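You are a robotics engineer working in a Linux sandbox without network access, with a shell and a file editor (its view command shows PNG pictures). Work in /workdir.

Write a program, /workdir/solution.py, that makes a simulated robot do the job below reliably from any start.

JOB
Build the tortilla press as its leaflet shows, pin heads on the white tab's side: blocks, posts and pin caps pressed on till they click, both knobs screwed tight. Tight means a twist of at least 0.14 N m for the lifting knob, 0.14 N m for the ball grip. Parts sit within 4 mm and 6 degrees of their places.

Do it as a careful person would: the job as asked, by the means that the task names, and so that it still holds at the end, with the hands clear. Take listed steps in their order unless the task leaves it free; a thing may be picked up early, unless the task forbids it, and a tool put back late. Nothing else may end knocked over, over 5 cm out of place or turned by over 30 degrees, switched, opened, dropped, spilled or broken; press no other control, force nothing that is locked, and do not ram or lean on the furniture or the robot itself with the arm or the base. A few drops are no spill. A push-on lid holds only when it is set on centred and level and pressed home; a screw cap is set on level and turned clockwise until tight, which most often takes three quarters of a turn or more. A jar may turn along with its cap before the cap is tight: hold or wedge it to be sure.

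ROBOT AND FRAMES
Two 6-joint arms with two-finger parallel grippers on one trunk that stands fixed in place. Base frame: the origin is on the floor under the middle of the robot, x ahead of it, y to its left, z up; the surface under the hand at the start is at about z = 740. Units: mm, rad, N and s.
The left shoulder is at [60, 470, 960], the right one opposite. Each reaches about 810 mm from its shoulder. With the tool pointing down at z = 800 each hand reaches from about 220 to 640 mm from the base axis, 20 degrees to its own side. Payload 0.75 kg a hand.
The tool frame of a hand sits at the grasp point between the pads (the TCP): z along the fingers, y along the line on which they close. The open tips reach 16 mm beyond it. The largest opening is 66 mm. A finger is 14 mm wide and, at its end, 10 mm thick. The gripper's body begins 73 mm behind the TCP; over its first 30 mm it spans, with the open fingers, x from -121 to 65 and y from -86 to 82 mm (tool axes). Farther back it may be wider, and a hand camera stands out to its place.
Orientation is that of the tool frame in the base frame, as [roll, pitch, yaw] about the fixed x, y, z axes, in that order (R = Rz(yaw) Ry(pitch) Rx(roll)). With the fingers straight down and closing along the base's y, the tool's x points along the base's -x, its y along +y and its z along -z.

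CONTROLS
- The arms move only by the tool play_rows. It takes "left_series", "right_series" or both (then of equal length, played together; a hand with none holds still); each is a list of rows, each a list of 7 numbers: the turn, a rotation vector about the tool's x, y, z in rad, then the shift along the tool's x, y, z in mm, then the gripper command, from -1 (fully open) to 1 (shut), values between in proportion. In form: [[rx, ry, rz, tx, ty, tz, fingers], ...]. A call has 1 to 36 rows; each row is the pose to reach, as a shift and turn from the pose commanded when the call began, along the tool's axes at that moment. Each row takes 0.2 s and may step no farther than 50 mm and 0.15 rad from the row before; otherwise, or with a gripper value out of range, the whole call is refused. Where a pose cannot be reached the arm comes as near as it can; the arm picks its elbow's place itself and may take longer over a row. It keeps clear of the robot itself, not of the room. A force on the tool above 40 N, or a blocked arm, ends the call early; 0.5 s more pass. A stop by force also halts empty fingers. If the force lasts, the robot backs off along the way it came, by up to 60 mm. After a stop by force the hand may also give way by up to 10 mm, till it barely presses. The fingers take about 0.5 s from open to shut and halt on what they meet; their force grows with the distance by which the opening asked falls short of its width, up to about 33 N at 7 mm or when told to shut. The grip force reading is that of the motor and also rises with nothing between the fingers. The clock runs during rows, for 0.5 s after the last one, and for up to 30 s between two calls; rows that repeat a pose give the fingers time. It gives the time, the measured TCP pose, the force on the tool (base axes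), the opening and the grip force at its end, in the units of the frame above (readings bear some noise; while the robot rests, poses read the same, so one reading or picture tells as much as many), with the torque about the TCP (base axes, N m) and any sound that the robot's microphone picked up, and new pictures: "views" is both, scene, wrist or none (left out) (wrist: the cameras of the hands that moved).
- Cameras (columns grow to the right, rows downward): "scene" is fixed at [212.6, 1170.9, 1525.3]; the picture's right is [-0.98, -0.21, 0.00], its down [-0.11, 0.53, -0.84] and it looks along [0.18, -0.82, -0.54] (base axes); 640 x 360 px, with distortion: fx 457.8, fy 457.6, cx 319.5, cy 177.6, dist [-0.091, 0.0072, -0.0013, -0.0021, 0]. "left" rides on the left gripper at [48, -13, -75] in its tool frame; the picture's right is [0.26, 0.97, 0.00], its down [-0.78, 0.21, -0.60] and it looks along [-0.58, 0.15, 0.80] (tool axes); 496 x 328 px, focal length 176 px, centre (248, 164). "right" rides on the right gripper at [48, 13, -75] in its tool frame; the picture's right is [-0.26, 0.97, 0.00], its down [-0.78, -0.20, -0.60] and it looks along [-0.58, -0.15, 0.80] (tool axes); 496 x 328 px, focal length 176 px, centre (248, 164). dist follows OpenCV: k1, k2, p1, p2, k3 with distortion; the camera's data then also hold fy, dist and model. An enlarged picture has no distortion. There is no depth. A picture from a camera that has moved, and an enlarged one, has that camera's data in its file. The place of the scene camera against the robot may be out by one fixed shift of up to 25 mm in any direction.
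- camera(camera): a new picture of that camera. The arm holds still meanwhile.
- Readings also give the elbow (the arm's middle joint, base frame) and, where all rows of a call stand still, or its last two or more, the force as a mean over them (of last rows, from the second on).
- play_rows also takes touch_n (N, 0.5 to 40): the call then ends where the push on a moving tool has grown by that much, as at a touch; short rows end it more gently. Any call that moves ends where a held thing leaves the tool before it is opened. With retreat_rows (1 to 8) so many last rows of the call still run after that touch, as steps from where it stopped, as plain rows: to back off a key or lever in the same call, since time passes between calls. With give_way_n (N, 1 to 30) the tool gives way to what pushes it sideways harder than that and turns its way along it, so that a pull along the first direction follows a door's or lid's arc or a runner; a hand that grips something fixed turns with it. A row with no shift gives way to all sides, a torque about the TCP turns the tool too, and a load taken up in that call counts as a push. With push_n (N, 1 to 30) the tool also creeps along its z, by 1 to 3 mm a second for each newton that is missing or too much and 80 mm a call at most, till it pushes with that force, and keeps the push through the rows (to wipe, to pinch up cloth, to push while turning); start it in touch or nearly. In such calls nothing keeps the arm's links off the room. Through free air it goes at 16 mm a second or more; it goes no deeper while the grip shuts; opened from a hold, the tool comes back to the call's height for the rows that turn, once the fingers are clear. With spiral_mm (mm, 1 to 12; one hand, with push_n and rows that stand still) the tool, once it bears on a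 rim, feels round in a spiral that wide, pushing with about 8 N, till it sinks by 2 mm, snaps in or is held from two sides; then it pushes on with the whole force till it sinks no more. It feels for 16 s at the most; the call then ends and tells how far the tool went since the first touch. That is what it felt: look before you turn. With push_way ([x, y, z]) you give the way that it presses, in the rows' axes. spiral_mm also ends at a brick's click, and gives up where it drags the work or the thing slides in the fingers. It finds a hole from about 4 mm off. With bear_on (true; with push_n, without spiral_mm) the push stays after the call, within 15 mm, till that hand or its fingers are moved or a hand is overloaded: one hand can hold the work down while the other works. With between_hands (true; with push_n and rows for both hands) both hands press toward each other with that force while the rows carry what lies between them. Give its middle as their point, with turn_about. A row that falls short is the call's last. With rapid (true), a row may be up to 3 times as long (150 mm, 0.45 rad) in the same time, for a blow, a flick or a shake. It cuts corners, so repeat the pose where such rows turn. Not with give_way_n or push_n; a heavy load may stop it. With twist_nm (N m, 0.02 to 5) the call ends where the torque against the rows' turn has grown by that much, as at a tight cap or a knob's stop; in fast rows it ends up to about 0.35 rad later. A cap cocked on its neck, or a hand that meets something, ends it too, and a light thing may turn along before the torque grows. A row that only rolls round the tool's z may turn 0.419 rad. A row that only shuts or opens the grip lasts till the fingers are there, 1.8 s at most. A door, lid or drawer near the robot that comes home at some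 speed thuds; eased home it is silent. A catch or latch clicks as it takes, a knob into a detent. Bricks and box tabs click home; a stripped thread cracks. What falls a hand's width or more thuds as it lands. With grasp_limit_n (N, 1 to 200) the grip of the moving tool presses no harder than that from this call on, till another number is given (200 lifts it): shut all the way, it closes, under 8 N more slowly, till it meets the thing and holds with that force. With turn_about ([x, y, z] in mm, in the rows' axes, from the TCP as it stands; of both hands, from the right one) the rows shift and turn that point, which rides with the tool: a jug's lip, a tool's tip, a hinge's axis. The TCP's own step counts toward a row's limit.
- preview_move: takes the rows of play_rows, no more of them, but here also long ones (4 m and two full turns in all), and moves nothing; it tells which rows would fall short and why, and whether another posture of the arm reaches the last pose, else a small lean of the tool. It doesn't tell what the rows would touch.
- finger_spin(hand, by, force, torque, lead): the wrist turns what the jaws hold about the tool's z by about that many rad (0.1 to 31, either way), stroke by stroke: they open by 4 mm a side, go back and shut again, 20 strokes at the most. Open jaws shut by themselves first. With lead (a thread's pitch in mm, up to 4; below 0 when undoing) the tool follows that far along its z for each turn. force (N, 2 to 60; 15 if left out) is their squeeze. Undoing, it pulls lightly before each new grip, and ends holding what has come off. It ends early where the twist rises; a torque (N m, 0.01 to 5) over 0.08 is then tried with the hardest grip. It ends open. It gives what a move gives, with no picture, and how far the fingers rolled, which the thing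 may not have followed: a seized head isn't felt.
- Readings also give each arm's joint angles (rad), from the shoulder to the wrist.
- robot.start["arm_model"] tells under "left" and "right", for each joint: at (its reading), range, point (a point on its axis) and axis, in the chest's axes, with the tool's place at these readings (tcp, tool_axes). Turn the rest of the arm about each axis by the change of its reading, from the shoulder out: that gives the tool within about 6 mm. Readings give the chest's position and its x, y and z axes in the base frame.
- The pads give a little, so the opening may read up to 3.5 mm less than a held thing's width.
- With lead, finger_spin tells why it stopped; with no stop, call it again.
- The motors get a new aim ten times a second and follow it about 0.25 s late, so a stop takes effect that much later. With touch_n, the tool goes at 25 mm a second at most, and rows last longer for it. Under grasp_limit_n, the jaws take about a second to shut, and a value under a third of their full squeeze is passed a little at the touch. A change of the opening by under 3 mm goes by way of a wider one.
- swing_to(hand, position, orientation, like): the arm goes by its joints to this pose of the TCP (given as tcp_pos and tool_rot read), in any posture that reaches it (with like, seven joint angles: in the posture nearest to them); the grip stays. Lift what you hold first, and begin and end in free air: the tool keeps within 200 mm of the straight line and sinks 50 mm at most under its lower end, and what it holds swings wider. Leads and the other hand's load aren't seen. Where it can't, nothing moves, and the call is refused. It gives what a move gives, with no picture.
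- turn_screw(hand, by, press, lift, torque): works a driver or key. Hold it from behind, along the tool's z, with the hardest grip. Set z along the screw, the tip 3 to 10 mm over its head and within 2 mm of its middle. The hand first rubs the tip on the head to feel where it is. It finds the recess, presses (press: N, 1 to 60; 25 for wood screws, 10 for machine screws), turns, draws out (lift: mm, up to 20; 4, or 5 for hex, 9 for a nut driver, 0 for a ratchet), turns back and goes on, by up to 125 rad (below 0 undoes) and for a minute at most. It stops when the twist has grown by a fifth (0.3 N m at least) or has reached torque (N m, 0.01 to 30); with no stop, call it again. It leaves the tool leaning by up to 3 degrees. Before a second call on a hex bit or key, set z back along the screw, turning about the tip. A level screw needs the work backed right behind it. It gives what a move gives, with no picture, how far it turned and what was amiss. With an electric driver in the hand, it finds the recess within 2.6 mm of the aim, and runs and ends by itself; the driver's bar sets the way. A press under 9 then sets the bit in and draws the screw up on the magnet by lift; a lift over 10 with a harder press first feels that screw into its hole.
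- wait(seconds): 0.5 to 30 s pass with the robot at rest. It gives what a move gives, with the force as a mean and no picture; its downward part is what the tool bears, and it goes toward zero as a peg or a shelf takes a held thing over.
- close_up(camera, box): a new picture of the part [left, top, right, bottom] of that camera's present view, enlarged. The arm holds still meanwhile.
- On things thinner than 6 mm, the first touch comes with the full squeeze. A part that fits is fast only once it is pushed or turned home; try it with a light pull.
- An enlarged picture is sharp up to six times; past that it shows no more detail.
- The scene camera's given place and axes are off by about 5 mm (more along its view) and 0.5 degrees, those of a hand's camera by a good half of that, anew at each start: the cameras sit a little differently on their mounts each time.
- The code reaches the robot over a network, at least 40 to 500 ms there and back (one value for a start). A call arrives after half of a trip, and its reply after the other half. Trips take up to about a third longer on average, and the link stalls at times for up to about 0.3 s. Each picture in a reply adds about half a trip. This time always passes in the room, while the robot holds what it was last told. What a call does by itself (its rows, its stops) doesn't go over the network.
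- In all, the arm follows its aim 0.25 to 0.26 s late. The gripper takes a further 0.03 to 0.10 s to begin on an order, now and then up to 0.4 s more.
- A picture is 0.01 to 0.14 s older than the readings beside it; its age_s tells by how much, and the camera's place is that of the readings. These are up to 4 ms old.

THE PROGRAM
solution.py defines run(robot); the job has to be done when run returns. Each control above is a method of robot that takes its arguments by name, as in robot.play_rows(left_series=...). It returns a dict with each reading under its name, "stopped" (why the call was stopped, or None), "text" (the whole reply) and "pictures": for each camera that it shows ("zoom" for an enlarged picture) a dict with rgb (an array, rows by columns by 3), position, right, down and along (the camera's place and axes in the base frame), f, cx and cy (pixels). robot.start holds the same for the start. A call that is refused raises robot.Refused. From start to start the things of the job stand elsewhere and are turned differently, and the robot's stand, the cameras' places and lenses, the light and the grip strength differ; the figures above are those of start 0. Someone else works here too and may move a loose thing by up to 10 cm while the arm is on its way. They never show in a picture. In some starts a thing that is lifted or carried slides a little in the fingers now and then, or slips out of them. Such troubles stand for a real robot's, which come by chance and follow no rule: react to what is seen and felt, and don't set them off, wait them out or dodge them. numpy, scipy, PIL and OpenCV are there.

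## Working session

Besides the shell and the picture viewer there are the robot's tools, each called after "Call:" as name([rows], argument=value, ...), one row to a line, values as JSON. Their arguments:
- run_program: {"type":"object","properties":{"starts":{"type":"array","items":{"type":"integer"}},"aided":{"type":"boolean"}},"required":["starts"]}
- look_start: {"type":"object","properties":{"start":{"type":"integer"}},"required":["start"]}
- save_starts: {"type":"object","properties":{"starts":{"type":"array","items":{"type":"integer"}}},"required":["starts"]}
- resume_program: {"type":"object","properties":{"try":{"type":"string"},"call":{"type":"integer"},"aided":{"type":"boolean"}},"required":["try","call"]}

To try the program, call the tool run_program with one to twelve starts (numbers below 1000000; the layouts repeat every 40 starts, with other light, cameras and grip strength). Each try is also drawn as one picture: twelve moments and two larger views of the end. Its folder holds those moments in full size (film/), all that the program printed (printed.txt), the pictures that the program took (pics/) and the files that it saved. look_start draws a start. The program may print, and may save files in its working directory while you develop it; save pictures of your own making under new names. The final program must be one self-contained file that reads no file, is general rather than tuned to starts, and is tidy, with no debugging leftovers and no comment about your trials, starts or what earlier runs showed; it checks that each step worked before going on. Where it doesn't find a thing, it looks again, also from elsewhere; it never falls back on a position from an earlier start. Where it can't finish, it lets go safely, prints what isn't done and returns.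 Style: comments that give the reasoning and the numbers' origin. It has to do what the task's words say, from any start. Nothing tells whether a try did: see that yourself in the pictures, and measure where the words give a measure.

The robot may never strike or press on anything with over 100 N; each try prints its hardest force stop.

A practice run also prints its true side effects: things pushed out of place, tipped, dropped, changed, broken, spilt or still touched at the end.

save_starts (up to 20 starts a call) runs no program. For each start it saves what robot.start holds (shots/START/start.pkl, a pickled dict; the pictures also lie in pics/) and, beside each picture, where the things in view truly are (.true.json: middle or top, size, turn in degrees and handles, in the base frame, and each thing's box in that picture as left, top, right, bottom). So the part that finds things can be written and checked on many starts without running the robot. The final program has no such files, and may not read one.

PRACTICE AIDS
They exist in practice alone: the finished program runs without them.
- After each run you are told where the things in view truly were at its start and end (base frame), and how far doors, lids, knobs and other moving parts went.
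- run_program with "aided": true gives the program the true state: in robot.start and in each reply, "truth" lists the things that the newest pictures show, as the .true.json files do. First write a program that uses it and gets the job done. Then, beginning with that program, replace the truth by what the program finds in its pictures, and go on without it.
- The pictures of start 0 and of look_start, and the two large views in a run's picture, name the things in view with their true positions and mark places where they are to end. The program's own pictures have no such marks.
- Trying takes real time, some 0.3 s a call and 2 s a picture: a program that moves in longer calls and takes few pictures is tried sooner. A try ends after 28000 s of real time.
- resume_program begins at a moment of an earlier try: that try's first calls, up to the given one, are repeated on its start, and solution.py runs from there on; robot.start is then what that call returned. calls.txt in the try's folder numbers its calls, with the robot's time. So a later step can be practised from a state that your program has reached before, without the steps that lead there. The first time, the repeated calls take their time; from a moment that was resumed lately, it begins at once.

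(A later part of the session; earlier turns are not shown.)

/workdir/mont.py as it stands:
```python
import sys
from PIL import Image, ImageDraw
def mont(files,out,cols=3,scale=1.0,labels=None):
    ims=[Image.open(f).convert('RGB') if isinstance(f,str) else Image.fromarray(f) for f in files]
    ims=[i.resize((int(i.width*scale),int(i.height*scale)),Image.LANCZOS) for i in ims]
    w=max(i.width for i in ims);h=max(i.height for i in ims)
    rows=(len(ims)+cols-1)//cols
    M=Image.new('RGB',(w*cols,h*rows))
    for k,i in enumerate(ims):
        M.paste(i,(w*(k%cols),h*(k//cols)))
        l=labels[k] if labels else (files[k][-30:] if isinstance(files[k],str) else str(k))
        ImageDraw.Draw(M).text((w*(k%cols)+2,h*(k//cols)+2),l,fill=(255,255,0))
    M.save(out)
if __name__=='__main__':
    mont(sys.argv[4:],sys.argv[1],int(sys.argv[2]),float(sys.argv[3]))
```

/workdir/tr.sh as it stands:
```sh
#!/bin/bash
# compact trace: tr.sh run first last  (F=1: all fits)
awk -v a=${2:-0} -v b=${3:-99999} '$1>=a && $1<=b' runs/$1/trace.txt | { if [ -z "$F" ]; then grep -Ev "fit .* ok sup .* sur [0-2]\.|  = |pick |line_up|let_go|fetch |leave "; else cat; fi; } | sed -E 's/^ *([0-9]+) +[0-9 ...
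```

```bash
cd /workdir; F=1 W=170 ./tr.sh 033_start4 95 160 | cut -c1-170 | grep -v "^[0-9]* truth"
```

```text
95 glide right [408.4 26.1 792.4] left [0.1 0.5 -1.2] F [-4.4 -4.1 3.9] miss [-0.5 0.1 5.7] turn [0 0.1 -0.1]
96 fit base ok sup 0.87 sur 0.5 det 0.70 n 323 d [-0.1 -0.2 -0.2] [-0 -0 -0]
97 fit block ok sup 0.90 sur 0.8 det 0.00 n 135 d [-0.3 0.1 0.2] [-0.2 0.1 -0.2]
98 > play_rows {} heard: snap
98 glide right [408.5 25.7 783.3] left [-0.6 -0.6 -5.1] F [-2.1 -4.7 8.7] miss [0.4 -0.6 0.6] turn [-0.1 -0.2 -0.1]
99 fingers right 23.2 gap 23.3
100 glide right [408.1 24.9 832] left [0.2 -1.2 -0.6] F [1.8 1.3 -5.3] 
100 #### step upright 1
100 plan block16 9.4 right width 16.0 1.1/40 > 1.2/50 [387.5 -136.4 760] False cpu 0.5
100 grasp block16 Hold
100 travel right [298.1 -114.7 815.7]
102 fit block ok sup 0.85 sur 0.7 det 0.00 n 131 d [-0 0.9 -0.2] [0.1 0.1 0]
103 close_in right [298.8 -114.2 791.7] None 1.0/0.4/0.4 [-0.7 0.7 -0.4] F [0.4 2.2 1.8]
104 fit block ok sup 0.85 sur 0.4 det 0.00 n 131 d [0 -0.2 -0.2] [0.1 0 0]
105 close_in right [298.8 -114.2 791.7] None 0.5/-0.3/0.4 [0.4 -0.4 0.3] F [0.3 0.5 2.7]
106 glide right [298.8 -114.2 760.7] left [-0.2 -1 -0.6] F [-2.4 -7.6 3.5] 
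107 fingers right 0 gap 15.7
108 glide right [299.3 -112.6 791.2] left [0.1 1.2 1.2] F [2.9 7.5 -5.7] 
109 fit block ok sup 0.88 sur 0.6 det 0.00 n 101 d [-0.2 0 0.1] [-0.3 0.8 -0.3]
109 set_down right [387.5 -136.4 760]
109 travel right [391.5 -139.3 792.7]
111 fit block ok sup 0.89 sur 0.6 det 0.00 n 99 d [0 -0.1 -0] [-0 -0 -0.3]
112 close_in right [391.4 -139.3 775.7] None 0.4/0.5/0.3 [-0.4 0.1 -0.5] F [-3 -6.3 3.7]
113 glide right [391.4 -139.3 766.7] left [-0.9 -0.8 -1.9] F [-3.2 -4.3 5.2] 
113 let_go right room=12
114 fingers right 27.7 gap 27.6
115 glide right [392.2 -138.1 823.2] left [0.4 0.5 1.3] F [3.5 7.4 -5.3] 
116 fit block ok sup 0.89 sur 0.8 det 0.00 n 159 d [0.5 -0.2 1.7] [-1.8 0.5 -0.1]
116 plan block16 6.3 right width 16.0 1.0/40 > 3.1/50 [348 -44 740] False cpu 0.6
116 grasp block16 Hold
116 travel right [404.8 -147.9 822.9]
118 fit block ok sup 0.85 sur 0.8 det 0.00 n 103 d [-0 0.2 0.8] [0.2 -0.4 -0.2]
119 close_in right [405 -148.4 802.8] None 0.2/-0.2/0.3 [-0.1 -0.2 0.2] F [1.9 -0.1 3.6]
120 fit block ok sup 0.87 sur 0.6 det 0.00 n 103 d [0.2 -0.1 0.1] [0.1 -0.2 -0.1]
121 close_in right [405.1 -148.5 802.8] None 0.8/-0.4/0.1 [0.7 0.5 0.4] F [3.1 0.9 3.2]
122 glide right [405.1 -148.5 767.8] left [-1 -0.3 -0.5] F [-6.4 -2.7 3.6] 
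123 fingers right 0 gap 15.5
124 glide right [406.2 -148.1 798] left [-0.7 -0.8 -0.6] F [8.7 5.2 -6.1] 
125 fit block ok sup 0.96 sur 0.8 det 0.00 n 76 d [0 0.1 -0.6] [0.3 0.3 -0.3]
125 set_down right [348 -44 740]
125 travel right [341.8 -39.6 785.7]
127 fit block ok sup 0.92 sur 0.6 det 0.00 n 93 d [0.2 -0 0.2] [0.3 -0.1 -0.3]
128 close_in right [341.8 -39.7 768.6] None 2.0/1.0/0.7 [-0.2 -2 -1] F [-3.3 -9.6 3.5]
129 glide right [341.8 -39.7 759.6] left [-0 -3.2 -1.1] F [0.6 -0.1 2.1] 
129 let_go right room=12
130 fingers right 27.5 gap 27.5
131 glide right [341.7 -37.9 814.1] left [0.4 0 0.2] F [4.8 12.1 -5.2] 
132 fit block ok sup 0.89 sur 0.4 det 0.00 n 165 d [-0.5 -0.2 -0.1] [-0.2 0.3 0.5]
132 plan block16 0.2 left width 16 0.0/12 > 0.1/12 [468.3 33.2 761.5] cpu 0.3
132 grasp block16 Hold
132 travel right [330 -440 1010]
133 travel left [346.6 -39.4 820]
135 fit block ok sup 0.83 sur 2.5 det 0.00 n 152 d [1.2 4.4 1.4] [-0.3 -0.3 0.2]
136 close_in left [346 -40 792.1] None 0.9/-2.1/0.4 [0.1 -0.9 2.1] F [0.7 -0.7 4.2]
137 fit block ok sup 0.80 sur 1.9 det 0.00 n 166 d [0.5 0.9 0.6] [0.4 0 -0.2]
138 close_in left [345.9 -40 792.1] None 0.8/-0.2/0.3 [0.7 0.4 0.2] F [0.5 -0.4 3.2]
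139 glide left [345.9 -40 765.1] left [1.8 0.1 0.2] F [0.5 -1.3 2.7] 
140 fingers left 0 gap 15.5
141 glide left [343.7 -39.5 793.7] left [0.6 -3 4.3] F [2.8 -5.1 -5.2] 
142 fit block ok sup 0.77 sur 0.6 det 0.00 n 126 d [0.3 0.1 0.1] [0.4 0.4 0]
142 line_up Fitting
142 travel left [468.4 37.7 828.7]
144 fit base ok sup 0.94 sur 1.9 det 0.86 n 400 d [-0.2 1.6 -2.2] [0 0.2 -0]
145 fit block ok sup 0.72 sur 2.4 det 0.00 n 127 d [1.3 0.1 0.5] [-1.1 -1 0.2]
146 close_in left [467.8 37.3 803.3] None 1.1/-1.4/0.2 [0.3 -1 1.4] F [0.8 -1.5 3.5]
147 fit base ok sup 0.94 sur 1.1 det 0.86 n 347 d [0.1 0.5 -0.6] [-0.1 -0 0]
148 fit block ok sup 0.83 sur 1.6 det 0.00 n 125 d [-0 -0 -1.1] [0.1 -1.1 0.1]
148 enter Fitting 6
149 close_in left [467.5 37.7 799.1] None 0.3/-1.7/0.3 [0 -0.3 1.7] F [-5.5 4.1 1.4]
150 glide left [467.5 37.7 790.1] left [-1.4 0.9 -6.2] F [-0.2 0.4 10.8] miss [-1 -1.3 10.7] turn [-0 0.3 0.1]
151 glide left [467.5 37.7 789.1] left [-2.1 1.7 -7.1] F [0.3 -0.7 9.2] miss [-2 -2.1 10.7] turn [-0.3 0.5 0.1]
152 fit base ok sup 0.94 sur 0.6 det 0.85 n 333 d [0.2 0.1 -0.4] [-0.1 0 0]
153 fit block ok sup 0.80 sur 0.6 det 0.00 n 126 d [-0.2 -0.1 -0.3] [0 -0.2 0.1]
154 glide left [467.4 38 801.2] left [-1 0.4 -0.2] F [10.9 -10.9 -3.5] miss [-0.6 -1.1 15.7] turn [-0.3 0.5 0.2]
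155 fit base ok sup 0.94 sur 0.9 det 0.85 n 352 d [0.2 -0.1 -0.2] [-0 0 -0]
156 fit block ok sup 0.83 sur 0.5 det 0.00 n 125 d [-0.2 0 -0.3] [0.2 -0.1 0]
157 close_in left [467.3 38.3 799.4] None 0.4/1.0/0.4 [0.1 0.3 -1] F [0.7 -1.3 2.6]
158 glide left [467.3 38.3 790.4] left [0 0.9 -6.3] F [-2.8 2.8 8.2] miss [-0.9 0.1 10.8] turn [-0 0.1 -0]
159 glide left [467.3 38.3 789.4] left [-0.5 1.4 -7.3] F [-4.8 3.5 9.3] miss [-1.5 -0.5 10.8] turn [-0.2 0.2 0]
160 fit base ok sup 0.94 sur 0.3 det 0.86 n 327 d [-0.4 0.3 0.1] [-0 0 0]
```

```bash
cd /workdir; F=1 W=170 ./tr.sh 033_start4 60 100 | grep -E "TROUBLE|FOUND|truth|plan|fit block"; cd runs/033_start4/ov; python3 /workdir/mont.py /tmp/m.png 4 0.75 0102_block.jpg 0109_block.jpg 0116_block.jpg 0118_block.jpg 0125_block.jpg 0132_block.jpg 0135_block.jpg 0142_block.jpg 0145_block.jpg 0147_base.jpg 0148_block.jpg 0153_block.jpg
```

```text
61 FOUND disc [571 395.4 750.2] [570.1 380.1 739.9] yaw 176.9
61 plan block16 0.1 left width 16 0.0/12 > 0.0/12 [408.2 29.8 761.9] cpu 0.2
62 truth block [298,-106,753] -65.0 0 [740,766]
63 truth block [297,-116,753] -66.0 0 [740,766]
63 fit block FAIL sup 0.02 sur 0.2 det 0.00 n 144 d [0 -0.4 -0] [0 -0 0]
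64 fit block FAIL sup 0.02 sur 1.6 det 0.00 n 133 d [1.7 5.9 0] [-0 -0 -0.3]
64 #### TROUBLE Trouble('the block is not where it was') spot:65 < come_down:79 < straddle:91 < grasp:96 < pick:111 < fetch:164 < bring:206 < upright:215
68 fit block FAIL sup 0.02 sur 0.7 det 0.02 n 179 d [0.3 -2.7 0.2] [-0.1 -0 -1.5]
73 fit block best 1/6 sup 0.86 sur 1.7 det 0.00 n 140 d [0.3 -0.9 -0.9] [-0.4 -0.3 7.1]
74 fit block ok sup 0.87 sur 2.1 det 0.00 n 151 d [-0 -0.4 -0.8] [-1.2 -0.2 -0.2]
74 FOUND block [297.9 -121.4 753.1] [297.8 -121.4 766.1] yaw 93.3
77 plan block15 0.5 right width 16 0.2/24 > 0.2/24 [407.7 29.8 761.9] cpu 0.3
80 fit block ok sup 0.89 sur 2.1 det 0.00 n 148 d [2.6 -1.2 2.6] [0.1 -0.9 0.1]
82 fit block ok sup 0.88 sur 0.7 det 0.00 n 195 d [-0.1 0.2 -0.1] [0.2 -0.2 0.1]
85 truth block [370,-110,753] -17.0 0 [740,766]
87 fit block ok sup 0.91 sur 0.7 det 0.00 n 130 d [0.7 -0.1 -0.4] [0.1 -1.1 0.2]
90 fit block ok sup 0.80 sur 1.0 det 0.00 n 134 d [-0.4 -0.1 0.2] [-0 1.2 -0.2]
93 fit block ok sup 0.84 sur 0.5 det 0.00 n 135 d [-0.2 0 0.1] [0.1 0.2 -0.2]
97 fit block ok sup 0.90 sur 0.8 det 0.00 n 135 d [-0.3 0.1 0.2] [-0.2 0.1 -0.2]
100 plan block16 9.4 right width 16.0 1.1/40 > 1.2/50 [387.5 -136.4 760] False cpu 0.5
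```

View /tmp/m.png

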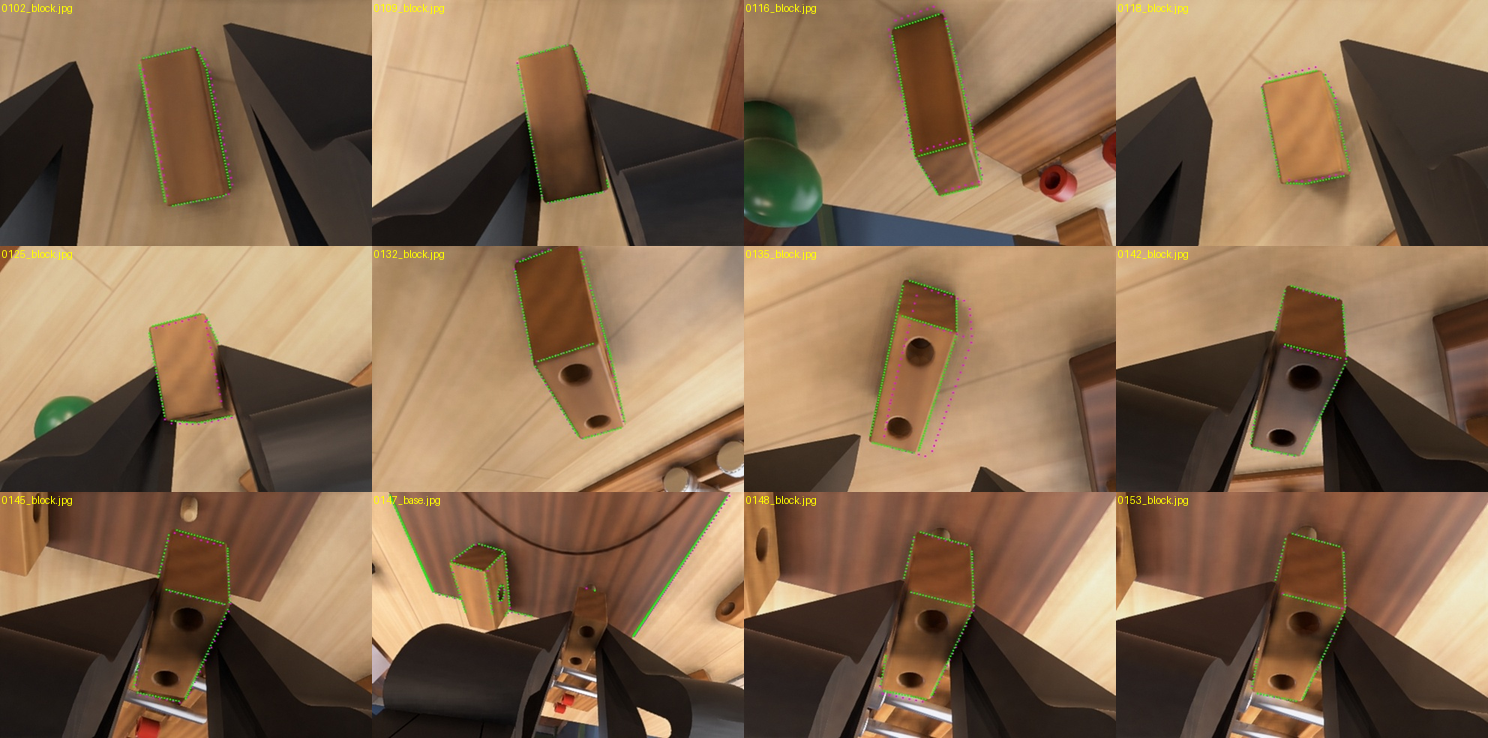

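```bash
cd /workdir; ls; wc -l src/*.py; cat solution.py; ls runs | tail -30
```

```text
dev
keep_011_1
keep_011_2
keep_012_2
layouts.py
mont.py
pics
runs
shots
solution.py
src
start0
tr.sh
v
   212 src/a_geom.py
   175 src/b_parts.py
   284 src/c_vision.py
   108 src/d_belief.py
   369 src/e_arm.py
   205 src/f_world.py
   477 src/g_plan.py
   429 src/h_skills.py
   243 src/i_find.py
   508 src/k_job.py
  3010 total
import sys; sys.path.insert(0,'/workdir/dev')
from harness import *
import prog
def run(robot):
    trace_all()
    try: prog.run(Proxy(robot))
    except BaseException: log(traceback.format_exc()); raise
    finally: finish()
030_start14
030_start18
030_start2
030_start3
030_start5
030_start8
031_start1
031_start10
031_start11
031_start13
031_start4
031_start6
031_start7
031_start9
032_start10
032_start13
032_start15
032_start16
032_start4
032_start6
032_start7
032_start9
033_start1
033_start12
033_start13
033_start17
033_start19
033_start4
033_start7
033_start8
```

```bash
cd /workdir; cat src/b_parts.py src/i_find.py
```

```text
# ----------------------------------------------------------------------------------------------
# The kit. Sizes are measured from close pictures of the parts. All parts that stand have their
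# origin in the middle of their foot; on the press, x runs from the hinge to the posts and the
# white tab lies towards -y. Pins and caps have z along the way in which the pins go in.
# ----------------------------------------------------------------------------------------------
TABLE = 740.0
ACROSS = turn(-np.pi / 2 * X)        # lays z along +y
HALF_TURN = turn(np.pi * Z)
DOWN = np.diag([-1.0, 1.0, -1.0])    # a tool that points down and closes along y
FEET = 2.0                           # the base's board stands this far above the table
DECK = 20.0                          # the base's top
DOWEL, STUD = 10.5, 11.5             # how far dowels and studs stand out
AXLE_X = 92.0                        # both pins lie this far from the middle
HINGE_ROW, POST_ROW = 30.0, 19.0     # the dowel rows' distances from the middle line
HINGE_HOLE, POST_HOLE = 12.0, 50.0   # the holes' heights in block and post
HEAD = 12.0                          # a pin head's length
PIN_LENGTH = {"long pin": 86.0, "short pin": 64.0}
PLATE_STUD, LEVER_STUD = np.array([40.0, -51.9, 18.0]), np.array([-97.3, 0.0, 20.0])
STUDS = {"knob": PLATE_STUD, "ball": LEVER_STUD}
THREADS = {"knob": 6, "ball": 4}     # each slips onto its stud till it is so many turns from home
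PITCH = 1.0
LEVER_HOLE = 102.5
BALL = 24.5                          # the height of the ball's middle above the foot of its neck
# Where the parts belong on the base. A cap sits 1 mm from the block or post.
UPRIGHT_SEATS = [(kind, shift(end * AXLE_X, side * row, DECK))
                 for kind, end, row in (("block", -1, HINGE_ROW), ("post", 1, POST_ROW)) for side in (1, -1)]
DISC_SEAT, PLATE_SEAT, LEVER_SEAT = shift(z=17), shift(z=22), shift(AXLE_X - LEVER_HOLE, 0, 60)
# Plate and lever: their seat, their hole, their tail (which swings farthest), and their pin.
Hinged = collections.namedtuple("Hinged", "seat hole tail pin")
HINGED = {"plate": Hinged(PLATE_SEAT, -AXLE_X * X, 60 * X, "long pin"),
          "lever": Hinged(LEVER_SEAT, LEVER_HOLE * X, -100 * X, "short pin")}
PIN_SEATS = {"long pin": shift(-AXLE_X, -HINGE_ROW - 8, DECK + HINGE_HOLE) @ ACROSS,
             "short pin": shift(AXLE_X, -POST_ROW - 8, DECK + POST_HOLE) @ ACROSS}
CAP_SEATS = {kind: PIN_SEATS[kind] @ shift(z=length - 9) for kind, length in PIN_LENGTH.items()}


def swung(kind, degrees):
    """A swing of the plate or the lever round its hole. The pins' play allows about 3 degrees."""
    return shift(*HINGED[kind].hole) @ turn(degrees * DEG * Z) @ shift(*-HINGED[kind].hole)


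def cross_hole(x, z, half_width, radius=4.85):
    return [(apply(shift(x, side * half_width, z) @ ACROSS, ring(radius, 16)), side * Y) for side in (1, -1)]


def slab(outline, half_width, radius, colour):
    """An outline of (x, z) pairs, drawn out along y."""
    return Piece([(x, side * (half_width - radius), z) for x, z in outline for side in (1, -1)], radius, colour)


def arc(x, z, radius, first, last):
    return [(x + a, z + b) for a, b, _ in ring(radius, 8, first * DEG, last * DEG)]


def stud(foot):
    return lathe([(3, -1), (3, STUD)], shift(*foot), "steel", 12, creases=False)


def base_shape():
    dowels = [lathe([(3, -1), (3, 8.4), (1.8, DOWEL)], shift(end * AXLE_X + along, side * row, DECK), "dowel", 12,
                    creases=False)
              for end, row in ((-1, HINGE_ROW), (1, POST_ROW)) for side in (1, -1) for along in (12, -12)]
    return Shape([box((-115, 115), (-75, 75), (0, DECK), 1, "dark")] + dowels)


def upright_shape(height, hole):
    return Shape([box((-20, 20), (-8, 8), (0, height), 1.2, "oak")], cross_hole(0, hole, 8))


def disc_shape():
    return Shape([lathe([(64, 0), (64, 4)], colour="white", sides=48), box((-11, 11), (-95, -62), (0, 3.6), 0, "white"),
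                  box((-11, 11), (-96.5, -81.3), (0, 22), 1.5, "white")])


def plate_shape():
    tongue = slab(arc(-AXLE_X, 10, 8.2, 90, 270) + [(-67, 1.8), (-67, 18.2)], 21, 0, "dark")
    return Shape([box((-68.8, 68.8), (-70, 70), (0, 17.8), 2.2, "dark"), box((-39.6, 39.6), (-14.85, 14.85), (17, 37.6), 0.8, "oak"),
                  tongue, stud(PLATE_STUD)], cross_hole(-AXLE_X, 10, 21))


def lever_shape():
    bar = slab(arc(LEVER_HOLE, 10, 9.9, -90, 90) + [(-112.2, 0.1), (-112.2, 19.9)], 9.9, 0, "oak")
    return Shape([bar, stud(LEVER_STUD)], cross_hole(LEVER_HOLE, 10, 10))


def pin_shape(length):
    """Bright steel mirrors what is round it, so it has no colour to go by."""
    return Shape([lathe([(8, -HEAD), (8.5, 0.5 - HEAD), (8.5, -0.5), (8, 0)], creases=False),
                  lathe([(4, -1), (4, length - 2), (2.7, length)], sides=16, creases=False)],
                 [(ring(8.2, 24) - HEAD * Z, -Z), (ring(8.2, 24), Z)])


def cap_shape():
    return Shape([lathe([(7, 0), (8, 1), (8, 14), (7, 15)], colour="red")],
                 [(ring(4.6, 16), -Z), (ring(7, 24), -Z), (ring(7, 24) + 15 * Z, Z)])


def knob_shape():
    return Shape([lathe([(12.35, 0), (12.35, 18.7), (11.15, 20)], colour="black")], [(ring(11.2, 24) + 20 * Z, Z)])


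def ball_shape():
    ball = [(15 * np.sin(a), BALL - 15 * np.cos(a)) for a in np.linspace(0.4, np.pi - 0.01, 12)]
    return Shape([lathe(ball, colour="green", creases=False), lathe([(9, 0), (9, 14)], colour="green")])


def rest_shape():
    bars = [box((-68, 0), (y - 3.75, y + 3.75), (5, 17), 0.5, "wood") for y in (-25.8, 12.3)]
    return Shape([box((-68, 68), (-55, 55), (0, 6), 1, "wood"), box((2, 68), (-7.5, 8), (5, 12.5), 0.5, "wood")] + bars)


def finger_pieces(gap):
    """The fingers' outline, fitted to pictures from the hands' own cameras. Each row is a cross
    section: z, x from and to, inner and outer face beyond the opening."""
    blade = [(16, -2, 8, 0, 2), (-20, -14.7, 15, 3.5, 19), (-60, -29, 23, 7.5, 38)]
    root = [(-22, -15, 17, 5, 18), (-50, -30, 30, 9, 32), (-73, -32, 32, 9, 45)]
    return [Piece([(x, side * (gap / 2 + y), z) for z, *spans in sections for x in spans[:2] for y in spans[2:]],
                  colour="black", creases=False) for sections in (blade, root) for side in (1, -1)]


@functools.lru_cache(None)
def fingers(gap):
    return Shape(finger_pieces(gap), margin=0.8, true_from=-8)


# Behind the fingers: the rail, the hand's camera, the box on the hand's back, and the wrist.
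HAND_BODY = [box((-35, 35), (-86, 86), (-108, -73)), box((35, 68), (-28, 28), (-105, -68)),
             box((-121, -35), (-26, 26), (-152, -92)), box((-38, 38), (-38, 38), (-235, -108))]


@functools.lru_cache(None)
def hand(gap):
    pads = [box((-7, 7), sorted([side * gap / 2, side * (gap / 2 + 10)]), (-8, 16)) for side in (1, -1)]
    return Shape(finger_pieces(gap) + pads + HAND_BODY, margin=3)


@functools.lru_cache(None)
def palm(gap):
    """All but the fingertips, with the space between the fingers: what stands there gets caught."""
    web = [(x, side * (gap / 2 + y), z) for z, half, y in ((-26, 17, 22), (-73, 32, 45))
           for x in (half, -half) for side in (1, -1)]
    return Shape([Piece(web)] + HAND_BODY)


SHAPES = {"base": base_shape(), "block": upright_shape(26, HINGE_HOLE), "post": upright_shape(65, POST_HOLE),
          "disc": disc_shape(), "plate": plate_shape(), "lever": lever_shape(), "cap": cap_shape(),
          "knob": knob_shape(), "ball": ball_shape(), "rest": rest_shape(),
          **{kind: pin_shape(length) for kind, length in PIN_LENGTH.items()}}
# In N, from the parts' sizes; the soft arm sinks by 2.5 mm for each.
WEIGHTS = {"plate": 3.0, "disc": 0.6, "lever": 0.6, "long pin": 0.5, "short pin": 0.4, "post": 0.3}
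ROUND = ("knob", "ball", "cap", *PIN_LENGTH)


def lays_of(kind):
    """The ways in which a part can lie on the table, with its middle over the origin. The first is
    the usual one. A pin rests on its head and its tip, a fallen ball on its neck's rim."""
    tips = {"block": [0 * X, 90 * X, 90 * Y, 180 * X], "post": [0 * X, 90 * X, 90 * Y, 180 * X],
            "knob": [0 * X, 90 * X, 180 * X], "ball": [0 * X, 75.5 * X], "cap": [-90 * X, 0 * X, 180 * X],
            "long pin": [-93 * X], "short pin": [-94 * X]}.get(kind, [0 * X])
    shape, lays = SHAPES[kind], []
    for R in map(rot, np.array(tips) * DEG):
        lowest = min((piece.corners @ R[2]).min() - piece.radius for piece in shape.pieces)
        lays.append(frame(R, (*-(R @ shape.middle)[:2], TABLE + FEET * (kind == "base") - lowest)))
    return lays


LAYS = {kind: lays_of(kind) for kind in SHAPES}


def likenesses(kind, pose):
    """The poses in which a part looks the same. A round one that lies has the first with its x level."""
    if kind in ROUND and abs(pose[2, 2]) < 0.9:
        pose = pose @ turn(np.arctan2(pose[2, 0], -pose[2, 1]) * Z)
    count = 24 if kind in ROUND else 2 if kind in ("block", "post") else 1
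    return pose @ np.array([turn(2 * np.pi * k / count * Z) for k in range(count)])
# ----------------------------------------------------------------------------------------------
# Finding things anywhere on the table
# ----------------------------------------------------------------------------------------------
# The kit, from large to small: what is found hides its colours from the search for the next.
KIT = ["base", "plate", "disc", "rest", "lever", "post", "post", "block", "block", "ball", "knob"]
# The rest has a groove for each pin and a hollow for each cap.
ON_REST = [("long pin", (-51, -33, 18)), ("short pin", (-17, -33, 18)), ("cap", (17, -7.5, 17)), ("cap", (51, -7.5, 17))]
# Where the cameras are aimed, from the table's corner. A picture shows a band of about 250 x 600 mm.
STATIONS = [(100, 140), (320, 140), (320, 360), (320, 630), (100, 630), (135, 360)]


class Ground:
    """The colours that a camera sees, drawn as a map of the table's plane with 1 mm to a cell.
    Beyond it lie the floor and the neighbouring kit."""
    SIZE = (532, 788)

    def __init__(self, arm, pictures):
        self.eye, self.corner = arm.eye[:3, 3], arm.corner.copy()
        cells = np.stack(np.mgrid[:self.SIZE[0], :self.SIZE[1]], -1) + self.corner
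        seen = apply(inv(arm.eye), np.dstack([cells, np.full(self.SIZE, TABLE)]))
        self.open, self.looks = np.zeros(self.SIZE, bool), {look: np.zeros(self.SIZE, np.float32) for look in LOOKS}
        for picture in pictures:
            pixels = picture.project(seen)
            inside = picture.inside(pixels) & (seen[..., 2] > 0)
            self.open |= inside
            for look, image in self.looks.items():
                image[inside] = picture.sample(picture.looks(look), pixels)[inside]
        # The fingers are grown by 4 mm, since their shape is only known well near the tips.
        coarse = apply(arm.mount.value, seen[::4, ::4].reshape(-1, 3))
        hidden = Shape(finger_pieces(arm.gap), margin=4).hides(coarse, arm.mount.value[:3, 3])
        self.open &= ~np.kron(hidden.reshape(seen[::4, ::4].shape[:2]), np.ones((4, 4), bool))

    def shadows(self, shape, pose):
        """The outline of each piece on the map (as column, row) and its colour, the lowest first."""
        found = []
        for piece in shape.pieces:
            corners = apply(pose, piece.corners)
            flat = self.eye + (corners - self.eye) * (self.eye[2] - TABLE) / (self.eye[2] - corners[:, 2:])
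            outline = cv2.convexHull(np.float32(flat[:, :2] - self.corner))[:, 0, ::-1]
            found.append((corners[:, 2].max(), outline, piece.radius, piece.colour or "steel"))
        return [entry[1:] for entry in sorted(found, key=lambda entry: entry[0])]

    def evidence(self, look, things):
        """From -1 to 1: how far each cell speaks for a new piece of that look. A part may have
        fallen onto the press, so that only takes away its own colours."""
        taken = np.uint8(~self.open)
        for thing in things:
            for outline, _, colour in self.shadows(thing.shape, thing.pose):
                if thing.root.kind != "base" or set(LOOKS[colour]) & set(LOOKS[look]) or look == "wood":
                    cv2.fillConvexPoly(taken, np.int32(outline), 1)
        return (2 * self.looks[look] - 1) * (cv2.dilate(taken, np.ones((7, 7))) == 0)

    def stands(self, cell, lay, shape, things):
        """Where a thing stands whose middle shows at a cell: on the press's plate or deck, or on the table."""
        middle, sight = apply(lay, shape.middle), np.r_[cell + self.corner, TABLE] - self.eye
        for level in (FEET + DECK + 20, FEET + DECK, 0):
            point = self.eye + sight * (middle[2] + level - self.eye[2]) / sight[2]
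            under = np.array([[*point[:2], TABLE + level - 3]])
            if not level or shape.reach < 120 and any(thing.shape.distance(apply(inv(thing.pose), under)) < 0 for thing in things
                                                      if thing.kind in ("base", "plate")):
                return point - middle

    def proposals(self, shape, lays, period, things):
        """Places where a shape covers its own colours and has others round it, the best first, each
        with the poses that suit it. The outline is tried in all turns round the thickest patches of
        its colour. The score is 1.5 at best; a part that is half hidden still gets 0.55."""
        cell = int(np.clip(shape.reach / 20, 1, 4))
        half, slack = int((1.6 * shape.reach + 8) / cell), int((0.4 * shape.reach + 10) / cell)
        main, maps = shape.pieces[0].colour or "steel", {}
        for look in {piece.colour or "steel" for piece in shape.pieces}:
            small = cv2.resize(self.evidence(look, things), None, fx=1 / cell, fy=1 / cell, interpolation=cv2.INTER_AREA)
            maps[look] = np.pad(small, half + slack)
        heat = cv2.GaussianBlur(np.maximum(maps[main], 0), (0, 0), 0.4 * shape.reach / cell)
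        heat, found = np.ascontiguousarray(heat[half + slack:-half - slack, half + slack:-half - slack]), []
        for _ in range(6):
            row, column = np.unravel_index(np.argmax(heat), heat.shape)
            if heat[row, column] < 0.04:
                break
            cv2.circle(heat, (int(column), int(row)), int(1.5 * slack), 0, -1)
            seed, size = cell * np.array([row, column]), 2 * (half + slack) + 1
            for lay in lays:
                place, tries = self.stands(seed, lay, shape, things), []
                upright = abs(lay[2, 2]) > 0.9
                for yaw in np.arange(0, period if upright else 2 * np.pi, min(10 / shape.reach, 0.3)):
                    pose = moved(turn(yaw * Z) @ lay, place)
                    score = sum(cv2.matchTemplate(maps[look][row:row + size, column:column + size], weights, cv2.TM_CCORR)
                                for look, weights in self.template(shape, pose, seed, cell, half, main).items())
                    best = np.unravel_index(np.argmax(score), score.shape)
                    scale = 1 - (apply(pose, shape.middle)[2] - TABLE) / (self.eye[2] - TABLE)
                    tries.append((score[best], moved(pose, np.r_[scale * cell * (np.array(best) - slack), 0])))
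                found += [entry for entry in tries if entry[0] > 0.55]
        places = []
        for _, pose in sorted(found, key=lambda entry: -entry[0]):
            poses = next((poses for poses in places
                          if np.linalg.norm(apply(pose, shape.middle) - apply(poses[0], shape.middle)) < shape.reach / 2), None)
            if poses is None:
                places.append([pose])
            elif all(np.linalg.norm(rotvec(inv(other) @ pose)) > (0.5 if period <= np.pi else 1.0) for other in poses):
                poses.append(pose)
        return places

    def template(self, shape, pose, seed, cell, half, main):
        """Weights by look: they add up to 1 inside the outline, and to -0.5 in a band round it."""
        labels, looks = np.zeros((2 * half + 1,) * 2, np.uint8), [None, main]
        for outline, radius, colour in self.shadows(shape, pose):
            looks += [colour] * (colour not in looks)
            outline = np.int32(16 * ((outline - seed[::-1]) / cell + half))
            cv2.fillConvexPoly(labels, outline, looks.index(colour), shift=4)
        band = (cv2.dilate(labels, np.ones((2 * (5 // cell) + 3,) * 2)) > 0) & (labels == 0)
        weights = {look: np.float32((labels == k) / np.count_nonzero(labels)) for k, look in enumerate(looks) if k}
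        weights[main] -= np.float32(band / (2 * band.sum()))
        return weights


class Finder:
    def __init__(self, world):
        self.world = world
        self.missing = [Thing(world.belief, kind, np.eye(4), np.eye(6)) for kind in KIT]
        self.riders = [Thing(world.belief, kind, shift(*place) @ ACROSS, spread_of([0.7, 0.7, 1.5], [1.5, 1, 0.1]))
                       for kind, place in ON_REST]
        for part in self.riders:
            part.holder = self.missing[KIT.index("rest")]
        self.base, self.ready, self.hints = self.missing[0], [], {}

    def survey(self):
        """The base is large and its edges are straight, so it tells each camera how it is tilted.
        That comes first; then the table's edges can be measured, and the small parts placed."""
        world, (left, right) = self.world, self.world.arms
        for y in (130, 280, -20):
            if self.base in self.missing and world.overlook((390, y, TABLE), 330, [left]):
                self.get_ready(left)
                self.find_corner(left)
                self.scan(left, [self.base])
        if self.base in self.missing:
            raise Trouble("the base can't be found")
        if right not in self.ready:
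            self.find_corner(left)
            self.scan(left, self.missing)
            world.overlook((*world.corner + (110, 170), TABLE), 330, [right])
            self.get_ready(right)
            world.see(right, self.base)
            self.scan(right, self.missing)
            self.find_corner(right, axes=[1])
        self.search()

    def get_ready(self, arm):
        if arm not in self.ready:
            arm.tint = table_tint(arm.shoot().rgb)
            self.world.find_fingers(arm)
            self.ready.append(arm)

    def find_corner(self, arm, axes=(0, 1)):
        """The table's corner is where the quarter plane begins that holds most of the table's colour
        and least of others. The parts hide much of the table, so other colours count for less."""
        picture, cells = arm.shoot(), np.stack(np.mgrid[560:120:-3, 400:-420:-3], -1)
        seen = apply(inv(arm.eye), np.dstack([cells, np.full(cells.shape[:2], TABLE)]))
        pixels = picture.project(seen)
        votes = (picture.sample(picture.looks("table"), pixels) - 0.25) * picture.inside(pixels) * (seen[..., 2] > 0)
        votes *= picture.sample(picture.looks("black"), pixels) < 0.5
        best = np.argmax(votes.cumsum(0).cumsum(1))
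        self.world.corner[list(axes)] = cells.reshape(-1, 2)[best, list(axes)]

    def lose(self, thing):
        """A thing is not where it was; it takes along what rides on it."""
        thing.ride_on(None)
        self.riders += [part for part in self.world.things if part.root is thing and part is not thing]
        self.world.things = [other for other in self.world.things if other.root is not thing]
        self.missing.append(thing)
        self.hints[thing] = thing.middle

    def search(self, fallen=False):
        """Looks for all that is missing: where it was last or nearly seen, then all over the table,
        then from other sides, and at last for parts that lie askew."""
        world = self.world
        for count, (heading, step) in enumerate([(0, 0), (50, 45), (-50, -45)]):
            places = [(self.hints[thing][:2], 260, heading + more)
                      for thing in self.missing if thing in self.hints for more in (0, 90)]
            places += [(world.corner + station + (step / 2, step), 330, heading) for station in STATIONS]
            for place, distance, turned in places:
                arm = self.missing and world.overlook((*place, TABLE), distance, world.arms, turned)
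                if arm:
                    self.scan(arm, self.missing, fallen or count > 0, count > 1)
        if self.missing:
            raise Trouble("can't find the " + ", ".join(thing.kind for thing in self.missing))

    def outfit(self, thing):
        """A thing's shape with all that rides on it."""
        shape = thing.shape
        for part in self.riders:
            if part.root is thing:
                shape = shape.joined(part.shape, inv(thing.pose) @ part.pose)
        return shape

    def scan(self, arm, things, fallen=False, leaning=False):
        """Looks for some things from where the hand is."""
        pictures = [arm.enlarge(np.array([left * arm.lens.width, 0]), 0.5) for left in (0, 0.25, 0.5)] if things else []
        ground, failed = None, set()
        for thing in list(things):
            if thing.kind in failed:
                continue
            # Each find tells more of where the camera is, so the map is drawn anew.
            ground, shape = ground or Ground(arm, pictures), self.outfit(thing)
            period = 0.01 if thing.kind in ROUND else np.pi if thing.kind in ("block", "post") else 2 * np.pi
            places = ground.proposals(shape, LAYS[thing.kind][:None if fallen else 1], period, self.world.things)
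            if any(self.confirm(arm, thing, shape, poses[:6 if fallen else 3], leaning) for poses in places[:3]):
                ground = None
            else:
                failed.add(thing.kind)

    def confirm(self, arm, thing, shape, poses, leaning):
        """Takes a close look at one place, where a thing may lie in any of these poses. Colours
        hardly tell one end from the other, so its dowels, stud or tab have to. A plain box needs
        more support, since the floor's boards and the leaflet's lines give it some."""
        # Plate and lever may lie askew on the base, so the base is told by its own edges.
        riders = [part for part in self.riders if part.root is thing]
        shape, hiding = (thing.shape, riders) if thing is self.base else (shape, [])
        world, guesses, middle = self.world, [], shift(*shape.middle)

        def put(pose, shifts):
            thing.place.reset(pose, 0 * np.eye(6))
            thing.loosen([shifts, shifts, 6 if leaning else 0.5], [10, 10, 6] if leaning else [0.3, 0.3, 5])

        for pose in poses:
            put(pose, 4)
            guesses.append((pose, world.expect(arm, thing)[2]))
        k, fit = world.best_of(arm, thing, shape, arm.shoot(apply(poses[0], shape.corners), 14), guesses, hiding)
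        plain, pose = thing.kind in ("block", "post"), arm.eye @ fit.pose
        if fit.support < least_support(thing) or (apply(pose, shape.middle)[:2] < world.corner + 3).any():
            return False
        self.hints[thing] = apply(pose, shape.pieces[0].middle)
        if fit.support < 0.68 if plain else fit.details < 0.35 and thing.kind not in ROUND:
            return False
        # It lies flat on what it lies on; what the picture says otherwise is an error of the arm.
        step = difference(poses[k] @ middle, pose @ middle)
        level = frame(rot(step[5] * Z) @ poses[k][:3, :3], apply(poses[k], shape.middle) + step[:3] * [1, 1, 0])
        put(level @ inv(middle), 15)
        world.things += [thing] + riders
        if not world.see(arm, thing, start=pose):
            del world.things[-1 - len(riders):]
            return False
        self.missing.remove(thing)
        self.riders = [part for part in self.riders if part not in riders]
        return True
```

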